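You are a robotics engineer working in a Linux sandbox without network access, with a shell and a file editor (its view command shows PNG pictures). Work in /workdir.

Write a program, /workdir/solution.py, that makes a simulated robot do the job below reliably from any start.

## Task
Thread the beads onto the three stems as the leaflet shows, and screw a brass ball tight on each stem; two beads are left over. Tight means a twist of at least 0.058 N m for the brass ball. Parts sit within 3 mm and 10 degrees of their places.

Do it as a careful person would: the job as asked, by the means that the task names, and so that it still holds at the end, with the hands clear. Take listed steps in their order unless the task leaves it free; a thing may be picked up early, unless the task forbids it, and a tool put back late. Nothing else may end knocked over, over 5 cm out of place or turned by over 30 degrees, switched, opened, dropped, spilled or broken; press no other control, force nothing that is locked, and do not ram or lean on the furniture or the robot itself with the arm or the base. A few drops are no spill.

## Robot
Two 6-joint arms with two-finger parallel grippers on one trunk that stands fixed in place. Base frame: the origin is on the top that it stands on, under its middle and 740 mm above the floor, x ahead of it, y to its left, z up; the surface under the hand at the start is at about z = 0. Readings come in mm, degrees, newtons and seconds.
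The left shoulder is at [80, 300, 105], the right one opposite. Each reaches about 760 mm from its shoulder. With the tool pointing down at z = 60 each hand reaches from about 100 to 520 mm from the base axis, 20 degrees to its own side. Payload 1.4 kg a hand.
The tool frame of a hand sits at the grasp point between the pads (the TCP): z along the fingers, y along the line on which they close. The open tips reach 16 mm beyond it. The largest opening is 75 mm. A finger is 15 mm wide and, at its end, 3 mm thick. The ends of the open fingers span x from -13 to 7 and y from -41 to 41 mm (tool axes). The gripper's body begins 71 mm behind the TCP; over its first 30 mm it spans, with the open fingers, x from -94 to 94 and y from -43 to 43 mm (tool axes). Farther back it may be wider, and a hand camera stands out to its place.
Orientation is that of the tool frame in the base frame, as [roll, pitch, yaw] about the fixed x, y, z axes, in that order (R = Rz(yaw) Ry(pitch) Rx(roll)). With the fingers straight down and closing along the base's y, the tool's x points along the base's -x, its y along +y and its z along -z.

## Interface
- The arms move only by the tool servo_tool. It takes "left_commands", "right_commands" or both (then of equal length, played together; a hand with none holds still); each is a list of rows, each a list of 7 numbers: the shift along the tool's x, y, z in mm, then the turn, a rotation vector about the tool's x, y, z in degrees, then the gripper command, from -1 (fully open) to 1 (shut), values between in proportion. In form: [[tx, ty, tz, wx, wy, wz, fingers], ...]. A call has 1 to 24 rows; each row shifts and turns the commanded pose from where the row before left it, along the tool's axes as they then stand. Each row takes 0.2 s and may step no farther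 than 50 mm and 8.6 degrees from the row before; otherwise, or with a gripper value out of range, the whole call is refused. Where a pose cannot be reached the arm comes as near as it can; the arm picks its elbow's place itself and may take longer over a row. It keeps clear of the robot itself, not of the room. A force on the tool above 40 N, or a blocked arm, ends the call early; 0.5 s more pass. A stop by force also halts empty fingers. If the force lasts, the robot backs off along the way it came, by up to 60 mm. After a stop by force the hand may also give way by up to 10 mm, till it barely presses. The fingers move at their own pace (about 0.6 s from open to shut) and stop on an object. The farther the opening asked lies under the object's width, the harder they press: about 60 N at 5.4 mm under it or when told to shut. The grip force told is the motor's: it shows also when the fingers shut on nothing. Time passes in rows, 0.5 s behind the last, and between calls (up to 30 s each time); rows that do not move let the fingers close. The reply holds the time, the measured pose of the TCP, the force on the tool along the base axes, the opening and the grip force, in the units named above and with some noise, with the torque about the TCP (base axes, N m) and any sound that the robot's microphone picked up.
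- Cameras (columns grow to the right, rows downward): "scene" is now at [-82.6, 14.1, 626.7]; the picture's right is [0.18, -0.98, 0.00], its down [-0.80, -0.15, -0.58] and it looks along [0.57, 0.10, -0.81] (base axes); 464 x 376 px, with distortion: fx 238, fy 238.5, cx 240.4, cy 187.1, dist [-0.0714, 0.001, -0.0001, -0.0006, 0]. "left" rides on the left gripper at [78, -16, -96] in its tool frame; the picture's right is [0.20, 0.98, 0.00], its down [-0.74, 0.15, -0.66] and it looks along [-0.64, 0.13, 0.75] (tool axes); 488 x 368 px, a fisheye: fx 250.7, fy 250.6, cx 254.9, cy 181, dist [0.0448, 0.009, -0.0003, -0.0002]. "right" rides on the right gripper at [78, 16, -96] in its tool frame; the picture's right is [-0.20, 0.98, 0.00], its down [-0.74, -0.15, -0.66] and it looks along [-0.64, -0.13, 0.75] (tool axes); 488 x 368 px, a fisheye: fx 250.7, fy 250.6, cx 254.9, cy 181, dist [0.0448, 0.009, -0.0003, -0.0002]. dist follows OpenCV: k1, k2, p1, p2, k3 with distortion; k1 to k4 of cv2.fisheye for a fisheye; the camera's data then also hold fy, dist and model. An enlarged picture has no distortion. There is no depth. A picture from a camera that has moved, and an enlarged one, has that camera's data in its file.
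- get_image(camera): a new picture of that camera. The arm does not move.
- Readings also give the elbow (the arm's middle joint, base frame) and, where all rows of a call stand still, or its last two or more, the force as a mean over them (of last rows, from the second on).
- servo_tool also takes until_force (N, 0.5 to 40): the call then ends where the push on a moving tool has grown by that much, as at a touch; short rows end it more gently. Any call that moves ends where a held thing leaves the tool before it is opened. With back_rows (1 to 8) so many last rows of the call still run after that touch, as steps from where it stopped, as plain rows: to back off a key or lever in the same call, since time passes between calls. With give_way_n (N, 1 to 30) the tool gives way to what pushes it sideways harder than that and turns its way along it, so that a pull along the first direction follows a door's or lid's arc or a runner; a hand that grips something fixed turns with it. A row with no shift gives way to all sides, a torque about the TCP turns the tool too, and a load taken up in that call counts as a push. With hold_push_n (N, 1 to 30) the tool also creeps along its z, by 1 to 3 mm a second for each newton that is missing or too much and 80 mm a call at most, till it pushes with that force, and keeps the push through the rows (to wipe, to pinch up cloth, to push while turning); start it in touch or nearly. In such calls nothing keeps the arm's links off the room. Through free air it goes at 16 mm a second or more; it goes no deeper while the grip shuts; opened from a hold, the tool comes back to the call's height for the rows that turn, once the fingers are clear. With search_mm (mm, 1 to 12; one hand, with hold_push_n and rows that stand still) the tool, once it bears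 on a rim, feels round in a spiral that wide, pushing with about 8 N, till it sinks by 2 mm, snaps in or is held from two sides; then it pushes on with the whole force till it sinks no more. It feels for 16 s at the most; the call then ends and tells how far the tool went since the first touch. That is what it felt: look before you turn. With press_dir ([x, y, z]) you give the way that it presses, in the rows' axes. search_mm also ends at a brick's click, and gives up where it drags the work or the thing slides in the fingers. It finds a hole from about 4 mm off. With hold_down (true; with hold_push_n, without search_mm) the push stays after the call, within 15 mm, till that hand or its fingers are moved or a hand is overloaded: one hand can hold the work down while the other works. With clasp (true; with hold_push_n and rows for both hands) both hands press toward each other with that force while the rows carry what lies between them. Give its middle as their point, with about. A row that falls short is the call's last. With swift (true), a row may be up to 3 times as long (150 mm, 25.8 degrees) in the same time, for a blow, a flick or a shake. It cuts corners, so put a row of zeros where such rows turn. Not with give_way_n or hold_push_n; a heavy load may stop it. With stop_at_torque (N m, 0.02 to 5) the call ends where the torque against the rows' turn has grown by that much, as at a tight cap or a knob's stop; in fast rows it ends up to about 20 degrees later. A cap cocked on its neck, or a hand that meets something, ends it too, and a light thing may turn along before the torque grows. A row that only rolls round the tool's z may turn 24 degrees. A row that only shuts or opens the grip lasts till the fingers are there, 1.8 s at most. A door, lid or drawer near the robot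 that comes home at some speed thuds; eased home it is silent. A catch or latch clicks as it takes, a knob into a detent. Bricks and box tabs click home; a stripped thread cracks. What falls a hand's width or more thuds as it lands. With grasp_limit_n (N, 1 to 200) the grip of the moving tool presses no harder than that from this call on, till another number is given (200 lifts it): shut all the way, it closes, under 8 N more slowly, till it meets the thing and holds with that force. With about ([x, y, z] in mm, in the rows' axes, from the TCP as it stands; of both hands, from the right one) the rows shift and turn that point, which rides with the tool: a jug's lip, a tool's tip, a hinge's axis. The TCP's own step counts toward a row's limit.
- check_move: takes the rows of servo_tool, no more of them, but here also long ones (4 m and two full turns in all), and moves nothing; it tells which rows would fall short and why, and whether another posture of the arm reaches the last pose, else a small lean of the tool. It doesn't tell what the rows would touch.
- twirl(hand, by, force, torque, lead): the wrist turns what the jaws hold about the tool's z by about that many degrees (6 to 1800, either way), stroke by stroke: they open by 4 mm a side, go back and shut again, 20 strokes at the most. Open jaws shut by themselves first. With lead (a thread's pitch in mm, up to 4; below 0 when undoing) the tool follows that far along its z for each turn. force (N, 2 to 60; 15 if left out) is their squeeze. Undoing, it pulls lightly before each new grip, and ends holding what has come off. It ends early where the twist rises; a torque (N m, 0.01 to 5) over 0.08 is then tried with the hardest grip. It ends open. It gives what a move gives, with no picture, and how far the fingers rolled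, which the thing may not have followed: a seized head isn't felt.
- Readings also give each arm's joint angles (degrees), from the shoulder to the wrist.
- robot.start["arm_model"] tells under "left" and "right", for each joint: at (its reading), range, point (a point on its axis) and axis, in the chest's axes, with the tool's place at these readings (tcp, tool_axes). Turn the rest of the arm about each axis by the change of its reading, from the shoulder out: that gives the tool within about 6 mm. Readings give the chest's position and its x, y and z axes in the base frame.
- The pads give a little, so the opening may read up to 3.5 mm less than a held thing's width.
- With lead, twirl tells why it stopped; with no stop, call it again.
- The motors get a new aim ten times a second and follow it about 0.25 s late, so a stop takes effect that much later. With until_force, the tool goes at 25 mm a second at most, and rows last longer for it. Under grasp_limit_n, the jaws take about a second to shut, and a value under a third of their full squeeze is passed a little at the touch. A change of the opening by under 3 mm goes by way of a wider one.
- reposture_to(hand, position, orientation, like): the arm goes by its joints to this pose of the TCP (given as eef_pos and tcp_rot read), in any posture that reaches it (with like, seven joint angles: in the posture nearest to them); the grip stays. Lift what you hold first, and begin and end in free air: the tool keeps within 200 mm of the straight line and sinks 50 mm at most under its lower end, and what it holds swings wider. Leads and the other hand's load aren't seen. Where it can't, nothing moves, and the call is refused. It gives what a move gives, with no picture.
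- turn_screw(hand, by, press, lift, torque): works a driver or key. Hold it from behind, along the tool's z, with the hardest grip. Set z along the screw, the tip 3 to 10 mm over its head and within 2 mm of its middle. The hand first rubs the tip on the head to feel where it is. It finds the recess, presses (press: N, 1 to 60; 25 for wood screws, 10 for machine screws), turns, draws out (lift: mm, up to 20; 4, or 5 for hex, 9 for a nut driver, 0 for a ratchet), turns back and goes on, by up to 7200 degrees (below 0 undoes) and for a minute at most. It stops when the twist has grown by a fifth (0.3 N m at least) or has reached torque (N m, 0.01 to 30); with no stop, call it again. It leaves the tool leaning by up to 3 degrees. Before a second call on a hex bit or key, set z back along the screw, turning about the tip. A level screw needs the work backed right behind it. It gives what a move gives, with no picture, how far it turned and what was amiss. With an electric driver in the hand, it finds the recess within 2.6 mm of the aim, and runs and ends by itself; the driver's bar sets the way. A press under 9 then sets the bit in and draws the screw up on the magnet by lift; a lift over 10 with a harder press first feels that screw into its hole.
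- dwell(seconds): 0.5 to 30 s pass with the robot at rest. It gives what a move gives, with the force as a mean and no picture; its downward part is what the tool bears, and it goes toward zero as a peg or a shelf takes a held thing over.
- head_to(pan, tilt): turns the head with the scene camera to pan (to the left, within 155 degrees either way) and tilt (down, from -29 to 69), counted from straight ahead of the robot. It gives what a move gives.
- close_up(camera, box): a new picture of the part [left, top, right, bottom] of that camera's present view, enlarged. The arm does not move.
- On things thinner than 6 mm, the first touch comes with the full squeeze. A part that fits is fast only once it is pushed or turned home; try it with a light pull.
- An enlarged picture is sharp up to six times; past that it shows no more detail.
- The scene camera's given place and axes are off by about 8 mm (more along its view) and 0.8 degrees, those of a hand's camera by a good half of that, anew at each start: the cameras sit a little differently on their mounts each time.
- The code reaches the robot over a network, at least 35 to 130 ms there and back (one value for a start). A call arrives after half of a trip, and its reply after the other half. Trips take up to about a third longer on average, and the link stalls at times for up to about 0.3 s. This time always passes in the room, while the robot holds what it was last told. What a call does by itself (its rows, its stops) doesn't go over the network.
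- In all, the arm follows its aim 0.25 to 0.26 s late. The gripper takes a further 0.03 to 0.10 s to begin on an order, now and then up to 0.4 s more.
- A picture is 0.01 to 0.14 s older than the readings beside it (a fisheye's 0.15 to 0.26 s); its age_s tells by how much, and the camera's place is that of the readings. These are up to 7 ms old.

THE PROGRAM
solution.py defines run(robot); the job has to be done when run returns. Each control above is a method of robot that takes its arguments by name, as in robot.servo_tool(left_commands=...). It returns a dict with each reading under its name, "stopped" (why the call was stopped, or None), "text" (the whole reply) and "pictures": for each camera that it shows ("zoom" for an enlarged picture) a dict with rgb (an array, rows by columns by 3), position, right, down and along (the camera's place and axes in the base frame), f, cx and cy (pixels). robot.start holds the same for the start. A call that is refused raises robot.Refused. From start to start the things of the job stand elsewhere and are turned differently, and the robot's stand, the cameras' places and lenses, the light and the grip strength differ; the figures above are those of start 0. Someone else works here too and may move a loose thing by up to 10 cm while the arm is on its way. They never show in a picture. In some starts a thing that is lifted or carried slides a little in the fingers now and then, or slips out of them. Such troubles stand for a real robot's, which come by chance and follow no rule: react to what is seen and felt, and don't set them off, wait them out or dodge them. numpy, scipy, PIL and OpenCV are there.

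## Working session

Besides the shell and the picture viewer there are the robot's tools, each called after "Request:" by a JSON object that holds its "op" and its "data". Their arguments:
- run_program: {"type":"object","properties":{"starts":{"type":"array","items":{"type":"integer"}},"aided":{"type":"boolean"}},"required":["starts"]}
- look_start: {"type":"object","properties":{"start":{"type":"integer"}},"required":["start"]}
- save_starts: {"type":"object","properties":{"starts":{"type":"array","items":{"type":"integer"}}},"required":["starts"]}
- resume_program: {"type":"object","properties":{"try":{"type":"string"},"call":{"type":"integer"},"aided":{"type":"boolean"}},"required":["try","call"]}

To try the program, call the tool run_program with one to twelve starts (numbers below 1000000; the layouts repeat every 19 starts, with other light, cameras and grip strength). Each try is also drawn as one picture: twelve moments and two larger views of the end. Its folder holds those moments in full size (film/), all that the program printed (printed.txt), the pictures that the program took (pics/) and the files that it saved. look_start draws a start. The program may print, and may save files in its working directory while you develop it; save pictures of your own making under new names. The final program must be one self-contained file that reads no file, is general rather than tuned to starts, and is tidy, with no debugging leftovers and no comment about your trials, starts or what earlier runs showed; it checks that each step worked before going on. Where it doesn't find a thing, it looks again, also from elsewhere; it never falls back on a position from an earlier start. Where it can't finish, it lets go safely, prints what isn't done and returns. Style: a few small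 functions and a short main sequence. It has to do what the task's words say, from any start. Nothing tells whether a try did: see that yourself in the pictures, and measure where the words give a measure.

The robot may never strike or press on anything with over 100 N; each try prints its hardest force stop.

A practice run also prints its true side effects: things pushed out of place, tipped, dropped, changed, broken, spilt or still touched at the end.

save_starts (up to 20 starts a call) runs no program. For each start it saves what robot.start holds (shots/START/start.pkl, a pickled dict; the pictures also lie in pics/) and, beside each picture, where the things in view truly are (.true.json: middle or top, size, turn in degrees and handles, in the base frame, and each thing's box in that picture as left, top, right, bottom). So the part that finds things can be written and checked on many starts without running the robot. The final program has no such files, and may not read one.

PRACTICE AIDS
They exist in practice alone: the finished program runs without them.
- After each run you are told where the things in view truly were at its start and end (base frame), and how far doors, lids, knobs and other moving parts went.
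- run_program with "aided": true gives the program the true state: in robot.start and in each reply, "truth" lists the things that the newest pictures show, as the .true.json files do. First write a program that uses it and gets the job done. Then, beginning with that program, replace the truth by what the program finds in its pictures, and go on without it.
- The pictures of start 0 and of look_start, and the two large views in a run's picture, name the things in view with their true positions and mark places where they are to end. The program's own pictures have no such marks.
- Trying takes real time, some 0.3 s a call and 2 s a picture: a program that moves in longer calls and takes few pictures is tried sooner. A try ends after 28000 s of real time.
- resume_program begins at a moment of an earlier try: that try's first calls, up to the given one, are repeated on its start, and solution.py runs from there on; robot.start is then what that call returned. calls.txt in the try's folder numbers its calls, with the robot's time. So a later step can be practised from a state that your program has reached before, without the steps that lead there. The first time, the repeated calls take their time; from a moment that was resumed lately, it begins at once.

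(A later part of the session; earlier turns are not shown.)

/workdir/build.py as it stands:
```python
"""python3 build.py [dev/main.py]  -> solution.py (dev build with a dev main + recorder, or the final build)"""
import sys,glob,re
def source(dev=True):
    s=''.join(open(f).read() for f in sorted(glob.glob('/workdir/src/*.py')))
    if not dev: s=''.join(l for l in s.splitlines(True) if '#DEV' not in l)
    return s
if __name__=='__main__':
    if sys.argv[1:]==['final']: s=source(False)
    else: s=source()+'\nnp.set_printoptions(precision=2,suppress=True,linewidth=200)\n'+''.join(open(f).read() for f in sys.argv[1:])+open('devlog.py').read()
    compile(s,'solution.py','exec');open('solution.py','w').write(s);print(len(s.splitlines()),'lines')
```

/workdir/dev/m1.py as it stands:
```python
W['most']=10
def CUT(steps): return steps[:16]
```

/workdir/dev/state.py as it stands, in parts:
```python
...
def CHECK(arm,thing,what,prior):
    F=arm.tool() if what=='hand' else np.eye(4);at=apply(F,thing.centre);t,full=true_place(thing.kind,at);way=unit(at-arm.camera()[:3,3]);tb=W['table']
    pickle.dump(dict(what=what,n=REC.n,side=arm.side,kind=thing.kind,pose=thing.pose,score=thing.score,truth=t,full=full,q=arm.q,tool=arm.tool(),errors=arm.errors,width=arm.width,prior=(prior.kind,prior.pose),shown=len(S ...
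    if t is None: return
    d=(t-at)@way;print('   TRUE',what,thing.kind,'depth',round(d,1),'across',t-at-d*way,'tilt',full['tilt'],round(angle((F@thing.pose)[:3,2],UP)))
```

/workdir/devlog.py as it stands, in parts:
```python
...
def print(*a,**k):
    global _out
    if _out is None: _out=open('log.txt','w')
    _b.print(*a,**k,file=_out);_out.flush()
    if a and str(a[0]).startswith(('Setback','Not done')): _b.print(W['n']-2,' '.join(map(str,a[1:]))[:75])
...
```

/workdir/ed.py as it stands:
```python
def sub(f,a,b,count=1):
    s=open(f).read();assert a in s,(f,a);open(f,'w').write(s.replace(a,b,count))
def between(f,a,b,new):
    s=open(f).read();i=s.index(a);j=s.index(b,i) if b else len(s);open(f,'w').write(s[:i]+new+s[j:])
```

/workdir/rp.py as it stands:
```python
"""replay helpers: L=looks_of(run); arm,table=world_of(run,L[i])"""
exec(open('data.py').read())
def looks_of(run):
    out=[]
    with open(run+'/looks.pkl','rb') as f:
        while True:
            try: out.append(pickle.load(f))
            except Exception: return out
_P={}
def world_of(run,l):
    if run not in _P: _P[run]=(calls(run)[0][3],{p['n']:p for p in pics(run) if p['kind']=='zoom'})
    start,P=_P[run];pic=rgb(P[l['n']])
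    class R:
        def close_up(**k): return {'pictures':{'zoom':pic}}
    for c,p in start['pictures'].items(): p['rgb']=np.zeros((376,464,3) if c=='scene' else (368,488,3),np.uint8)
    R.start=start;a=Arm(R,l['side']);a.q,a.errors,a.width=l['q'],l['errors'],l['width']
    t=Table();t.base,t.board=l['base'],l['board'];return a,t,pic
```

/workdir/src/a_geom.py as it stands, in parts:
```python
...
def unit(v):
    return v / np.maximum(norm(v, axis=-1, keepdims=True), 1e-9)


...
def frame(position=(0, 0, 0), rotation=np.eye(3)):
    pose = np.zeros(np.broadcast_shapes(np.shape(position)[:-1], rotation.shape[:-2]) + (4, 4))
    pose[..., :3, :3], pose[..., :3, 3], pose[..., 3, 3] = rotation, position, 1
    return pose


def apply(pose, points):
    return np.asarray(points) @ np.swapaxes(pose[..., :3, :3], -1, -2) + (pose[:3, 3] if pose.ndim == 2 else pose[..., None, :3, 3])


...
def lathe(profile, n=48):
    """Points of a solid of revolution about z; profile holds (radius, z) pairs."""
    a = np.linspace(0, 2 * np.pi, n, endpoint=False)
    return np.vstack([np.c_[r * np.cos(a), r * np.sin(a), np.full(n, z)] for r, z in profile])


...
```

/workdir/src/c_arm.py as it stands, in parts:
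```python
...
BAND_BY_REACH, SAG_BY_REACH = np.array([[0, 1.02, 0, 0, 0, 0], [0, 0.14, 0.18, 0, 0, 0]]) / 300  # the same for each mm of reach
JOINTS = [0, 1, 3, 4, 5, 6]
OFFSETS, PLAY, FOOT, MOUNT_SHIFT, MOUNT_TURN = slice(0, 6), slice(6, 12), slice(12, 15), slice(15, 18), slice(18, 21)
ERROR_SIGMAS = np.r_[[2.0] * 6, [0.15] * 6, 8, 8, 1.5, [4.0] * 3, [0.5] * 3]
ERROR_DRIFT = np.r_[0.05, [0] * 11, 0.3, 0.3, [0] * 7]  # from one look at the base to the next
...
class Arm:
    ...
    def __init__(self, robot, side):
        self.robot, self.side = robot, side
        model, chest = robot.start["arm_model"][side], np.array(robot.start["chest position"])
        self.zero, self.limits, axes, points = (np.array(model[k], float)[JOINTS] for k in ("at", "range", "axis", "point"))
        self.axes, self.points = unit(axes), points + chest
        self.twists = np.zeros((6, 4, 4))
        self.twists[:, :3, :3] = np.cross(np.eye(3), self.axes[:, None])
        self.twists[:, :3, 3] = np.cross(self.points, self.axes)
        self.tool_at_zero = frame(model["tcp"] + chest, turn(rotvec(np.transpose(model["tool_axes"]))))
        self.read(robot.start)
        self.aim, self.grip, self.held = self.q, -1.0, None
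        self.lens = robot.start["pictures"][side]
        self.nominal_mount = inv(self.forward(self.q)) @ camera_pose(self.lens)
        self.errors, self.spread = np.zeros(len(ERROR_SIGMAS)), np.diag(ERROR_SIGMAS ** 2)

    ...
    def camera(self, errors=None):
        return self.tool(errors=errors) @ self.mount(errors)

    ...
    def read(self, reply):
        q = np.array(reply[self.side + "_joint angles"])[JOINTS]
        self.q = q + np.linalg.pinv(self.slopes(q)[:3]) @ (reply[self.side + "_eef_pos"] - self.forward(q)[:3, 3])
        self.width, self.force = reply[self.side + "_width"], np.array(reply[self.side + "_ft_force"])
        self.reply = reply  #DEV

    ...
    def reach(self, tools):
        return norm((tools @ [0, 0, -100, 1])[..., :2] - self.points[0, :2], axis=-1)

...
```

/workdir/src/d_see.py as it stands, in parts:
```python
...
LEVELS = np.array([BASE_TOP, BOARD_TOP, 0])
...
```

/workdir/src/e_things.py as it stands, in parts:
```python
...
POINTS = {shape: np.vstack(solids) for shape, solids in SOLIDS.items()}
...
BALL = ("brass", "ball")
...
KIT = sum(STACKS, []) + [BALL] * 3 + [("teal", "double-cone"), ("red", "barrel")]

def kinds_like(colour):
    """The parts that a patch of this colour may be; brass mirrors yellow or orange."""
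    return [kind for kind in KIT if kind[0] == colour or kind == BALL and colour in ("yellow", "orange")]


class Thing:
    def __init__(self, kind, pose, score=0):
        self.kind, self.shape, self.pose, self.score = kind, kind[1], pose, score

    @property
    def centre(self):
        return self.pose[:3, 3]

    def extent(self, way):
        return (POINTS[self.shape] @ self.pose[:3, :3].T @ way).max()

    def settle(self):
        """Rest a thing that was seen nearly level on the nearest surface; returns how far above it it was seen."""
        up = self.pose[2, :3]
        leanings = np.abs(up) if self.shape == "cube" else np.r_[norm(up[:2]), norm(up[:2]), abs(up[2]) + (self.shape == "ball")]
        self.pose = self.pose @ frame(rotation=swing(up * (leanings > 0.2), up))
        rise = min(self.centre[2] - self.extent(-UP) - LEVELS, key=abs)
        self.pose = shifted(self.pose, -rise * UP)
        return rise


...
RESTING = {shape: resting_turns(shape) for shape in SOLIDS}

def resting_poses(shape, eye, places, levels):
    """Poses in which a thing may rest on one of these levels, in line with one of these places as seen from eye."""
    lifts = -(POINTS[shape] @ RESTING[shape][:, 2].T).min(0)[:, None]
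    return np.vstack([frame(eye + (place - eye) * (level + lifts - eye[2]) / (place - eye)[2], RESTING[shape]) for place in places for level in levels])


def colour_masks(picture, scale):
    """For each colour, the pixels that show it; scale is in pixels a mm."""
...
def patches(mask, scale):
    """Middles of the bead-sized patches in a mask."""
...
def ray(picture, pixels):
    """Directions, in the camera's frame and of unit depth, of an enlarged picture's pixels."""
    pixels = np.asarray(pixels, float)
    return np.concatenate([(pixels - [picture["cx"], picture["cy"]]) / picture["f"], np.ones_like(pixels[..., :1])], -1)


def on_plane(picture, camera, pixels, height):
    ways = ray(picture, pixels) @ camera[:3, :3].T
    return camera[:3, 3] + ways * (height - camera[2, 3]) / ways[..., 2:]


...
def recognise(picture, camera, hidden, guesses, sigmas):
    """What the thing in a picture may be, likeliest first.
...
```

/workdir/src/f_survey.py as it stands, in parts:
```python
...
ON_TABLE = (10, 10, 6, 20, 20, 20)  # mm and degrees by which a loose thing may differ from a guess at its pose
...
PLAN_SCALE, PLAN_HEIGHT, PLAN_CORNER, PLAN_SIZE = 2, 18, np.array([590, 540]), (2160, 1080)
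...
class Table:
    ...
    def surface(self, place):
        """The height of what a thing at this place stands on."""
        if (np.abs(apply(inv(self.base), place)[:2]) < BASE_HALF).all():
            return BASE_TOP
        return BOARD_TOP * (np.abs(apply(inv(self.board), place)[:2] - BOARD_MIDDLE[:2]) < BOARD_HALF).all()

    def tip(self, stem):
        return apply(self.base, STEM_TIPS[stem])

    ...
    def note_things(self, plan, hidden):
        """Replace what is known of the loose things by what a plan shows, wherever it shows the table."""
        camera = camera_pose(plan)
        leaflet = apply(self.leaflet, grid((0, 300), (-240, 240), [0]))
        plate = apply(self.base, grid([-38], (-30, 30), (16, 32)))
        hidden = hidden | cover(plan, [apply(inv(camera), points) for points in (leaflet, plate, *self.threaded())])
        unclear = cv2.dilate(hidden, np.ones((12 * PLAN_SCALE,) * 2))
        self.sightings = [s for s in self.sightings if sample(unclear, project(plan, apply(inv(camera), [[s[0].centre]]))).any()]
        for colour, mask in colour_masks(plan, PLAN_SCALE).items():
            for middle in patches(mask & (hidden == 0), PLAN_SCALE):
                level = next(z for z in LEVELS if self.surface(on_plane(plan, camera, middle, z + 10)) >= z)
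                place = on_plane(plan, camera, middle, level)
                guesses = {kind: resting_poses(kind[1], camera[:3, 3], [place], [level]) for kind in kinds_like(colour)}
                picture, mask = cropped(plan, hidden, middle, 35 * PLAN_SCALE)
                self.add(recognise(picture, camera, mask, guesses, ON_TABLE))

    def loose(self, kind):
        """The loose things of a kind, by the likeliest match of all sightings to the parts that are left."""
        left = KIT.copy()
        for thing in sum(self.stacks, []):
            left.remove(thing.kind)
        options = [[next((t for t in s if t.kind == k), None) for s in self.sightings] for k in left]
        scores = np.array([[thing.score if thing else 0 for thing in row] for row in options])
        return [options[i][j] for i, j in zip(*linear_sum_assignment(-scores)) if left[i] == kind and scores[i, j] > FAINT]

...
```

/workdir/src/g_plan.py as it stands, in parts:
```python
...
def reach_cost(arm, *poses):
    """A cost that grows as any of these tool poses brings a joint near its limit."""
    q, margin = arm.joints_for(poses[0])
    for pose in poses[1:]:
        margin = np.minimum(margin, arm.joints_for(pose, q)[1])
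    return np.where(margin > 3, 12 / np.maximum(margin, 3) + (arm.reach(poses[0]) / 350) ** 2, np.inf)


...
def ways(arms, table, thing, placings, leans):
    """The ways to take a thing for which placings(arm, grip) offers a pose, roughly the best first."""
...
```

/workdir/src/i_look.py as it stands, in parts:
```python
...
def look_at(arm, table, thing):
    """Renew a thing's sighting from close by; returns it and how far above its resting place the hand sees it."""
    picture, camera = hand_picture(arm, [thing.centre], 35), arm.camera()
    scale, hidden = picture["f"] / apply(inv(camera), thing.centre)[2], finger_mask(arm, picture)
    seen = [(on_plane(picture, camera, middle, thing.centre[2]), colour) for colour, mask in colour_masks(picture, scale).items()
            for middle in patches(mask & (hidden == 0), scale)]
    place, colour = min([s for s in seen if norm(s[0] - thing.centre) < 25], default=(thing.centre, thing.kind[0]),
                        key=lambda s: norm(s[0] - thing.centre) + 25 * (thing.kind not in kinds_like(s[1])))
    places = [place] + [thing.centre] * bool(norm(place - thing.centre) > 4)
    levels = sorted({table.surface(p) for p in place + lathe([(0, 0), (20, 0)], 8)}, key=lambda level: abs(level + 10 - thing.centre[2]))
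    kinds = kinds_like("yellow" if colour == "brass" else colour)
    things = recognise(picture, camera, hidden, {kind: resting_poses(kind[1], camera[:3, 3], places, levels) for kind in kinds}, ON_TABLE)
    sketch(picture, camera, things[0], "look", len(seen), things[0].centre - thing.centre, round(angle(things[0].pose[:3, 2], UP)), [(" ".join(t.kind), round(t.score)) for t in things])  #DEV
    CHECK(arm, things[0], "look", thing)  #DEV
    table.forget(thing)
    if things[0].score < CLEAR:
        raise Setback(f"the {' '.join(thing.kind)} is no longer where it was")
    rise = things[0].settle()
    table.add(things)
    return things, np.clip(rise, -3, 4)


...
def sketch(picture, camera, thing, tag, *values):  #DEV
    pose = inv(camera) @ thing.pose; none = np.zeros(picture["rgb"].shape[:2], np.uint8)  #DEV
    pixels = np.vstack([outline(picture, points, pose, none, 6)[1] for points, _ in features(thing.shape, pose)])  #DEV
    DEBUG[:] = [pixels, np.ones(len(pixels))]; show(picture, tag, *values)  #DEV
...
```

```bash
cd /workdir && python3 - <<'E'
from ed import *
sub('src/c_arm.py','''        self.axes, self.points = unit(axes), points + chest
''','''        self.axes, self.points = unit(axes), points + chest
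        self.limits[2, 0] = LEAST_BEND
''')
sub('src/c_arm.py','''JOINTS = [0, 1, 3, 4, 5, 6]
''','''JOINTS = [0, 1, 3, 4, 5, 6]
LEAST_BEND = 25  # degrees; with a straighter elbow the robot falls short and misjudges forces
''')
sub('src/g_plan.py','(arm.reach(poses[0]) / 350) ** 2','(arm.reach(poses[0]) / 350) ** 3')
between('src/e_things.py','def kinds_like(colour):','class Thing:','''def may_look(kind, colour):
    """Whether a part may show this colour; brass mirrors yellow or orange."""
    return kind[0] == colour or kind == BALL and colour in ("yellow", "orange")


''')
sub('src/e_things.py','''def resting_poses(shape, eye, places, levels):
    """Poses in which a thing may rest on one of these levels, in line with one of these places as seen from eye."""
    lifts = -(POINTS[shape] @ RESTING[shape][:, 2].T).min(0)[:, None]
    return np.vstack([frame(eye + (place - eye) * (level + lifts - eye[2]) / (place - eye)[2], RESTING[shape]) for place in places for level in levels])
''','''def in_line(eye, place, height):
    """The point at a height that is in line with a place as seen from eye."""
    return eye + (place - eye) * (height - eye[2]) / (place - eye)[..., 2:]


def resting_poses(shape, eye, place, level):
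    """Poses in which a thing may rest on a level, in line with a place as seen from eye."""
    return frame(in_line(eye, place, level - (POINTS[shape] @ RESTING[shape][:, 2].T).min(0)[:, None]), RESTING[shape])
''')
sub('src/e_things.py','''    ways = ray(picture, pixels) @ camera[:3, :3].T
    return camera[:3, 3] + ways * (height - camera[2, 3]) / ways[..., 2:]
''','''    return in_line(camera[:3, 3], apply(camera, ray(picture, pixels)), height)
''')
sub('src/f_survey.py','''    def tip(self, stem):''','''    def levels(self, eye, place, margin):
        """The levels on which a thing may rest that is in line with a place as seen from eye."""
        for level in LEVELS:
            around = [self.surface(point) for point in in_line(eye, place, level + 12) + lathe([(margin, 0)], 8)]
            if max(around) >= level:
                yield level
            if min(around) >= level:
                return

    def parts_left(self):
        left = KIT.copy()
        for thing in sum(self.stacks, []):
            left.remove(thing.kind)
        return left

    def guesses(self, colour, eye, places, margin):
        """For each part that may show this colour, the poses in which it may rest in line with one of these places."""
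        kinds = [kind for kind in self.parts_left() if may_look(kind, colour)] or [(colour, "round")]
        rests = [(place, level) for place in places for level in self.levels(eye, place, margin)]
        return {kind: np.vstack([resting_poses(kind[1], eye, *rest) for rest in rests]) for kind in kinds}

    def tip(self, stem):''')
between('src/f_survey.py','                level = next(z for z in LEVELS','                picture, mask = cropped','''                guesses = self.guesses(colour, camera[:3, 3], [on_plane(plan, camera, middle, PLAN_HEIGHT)], 3)
''')
sub('src/f_survey.py','''        left = KIT.copy()
        for thing in sum(self.stacks, []):
            left.remove(thing.kind)
        options =''','''        left = self.parts_left()
        options =''')
between('src/i_look.py','    seen = [(on_plane(picture','    sketch(picture, camera, things[0]','''    seen = [(on_plane(picture, camera, middle, thing.centre[2]), colour) for colour, mask in colour_masks(picture, scale).items()
            for middle in patches(mask & (hidden == 0), scale)]

    def aside(place):
        return norm(np.cross(place - thing.centre, unit(thing.centre - camera[:3, 3])))
    place, colour = min([s for s in seen if aside(s[0]) < 25], default=(thing.centre, thing.kind[0]),
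                        key=lambda s: aside(s[0]) + 25 * (not may_look(thing.kind, s[1])))
    places = [place] + [thing.centre] * bool(aside(place) > 4)
    things = recognise(picture, camera, hidden, table.guesses(colour, camera[:3, 3], places, 18), ON_TABLE)
''')
sub('src/i_look.py','np.clip(rise, -3, 4)','np.clip(rise, -5, 6)')
s=open('rp.py').read()
s=s.replace("return a,t,pic","t.stacks=[[Thing(*x) for x in s] for s in l.get('stacks',[[],[],[]])];return a,t,pic");open('rp.py','w').write(s)
sub('dev/state.py',"base=tb.base,","stacks=[[(x.kind,x.pose) for x in s] for s in tb.stacks],base=tb.base,")
E
cat > t_a.py <<'E'
exec(open('rp.py').read())
run='runs/024_start0';L=[l for l in looks_of(run) if l['what']=='look' and l['prior'][0]==BALL]
for l in L:
    a,t,pic=world_of(run,l);t0=time.time();th,r=look_at(a,t,Thing(*l['prior']));print(th[0].centre,r,time.time()-t0)
E
python3 t_a.py; grep -n kinds_like src/*
```

```text
   fit 1 look 5 [-14.37  -4.21  10.03] 2 [('brass ball', 50), ('yellow round', 49), ('yellow double-cone', 36), ('yellow barrel', 28)]
[479.99  31.94  27.9 ] -1.9711818797030656 1.6705782413482666
   fit 2 look 1 [-3.09  1.31  5.91] 1 [('brass ball', 44), ('yellow barrel', 36), ('yellow double-cone', 27), ('yellow round', 23)]
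[483.02  33.63  27.9 ] -0.8335460975897799 2.5698938369750977
   fit 3 look 4 [-1.3   1.92 -3.69] 2 [('brass ball', 67), ('yellow round', 56), ('yellow barrel', 36), ('yellow double-cone', 30)]
[481.87  35.71  27.9 ] -3.6916208748356834 2.3509838581085205
   fit 4 look 5 [19.93 -1.61 -4.93] 44 [('yellow double-cone', 53), ('brass ball', 48), ('yellow barrel', 30), ('yellow round', 27)]
[514.71  34.52  10.56] 0.41407168428620444 2.2183516025543213
   fit 5 look 1 [-1.19  0.64  0.37] 2 [('brass ball', 66), ('yellow round', 34), ('yellow double-cone', 32), ('yellow barrel', 28)]
[191.42 -42.02  15.9 ] 0.365339748349939 0.9701504707336426
```

```bash
cd /workdir && printf "W['most']=10\ndef CUT(steps): return steps[:17]\n" > dev/m1.py && python3 build.py dev/state.py dev/m1.py
```

```text
1568 lines
```

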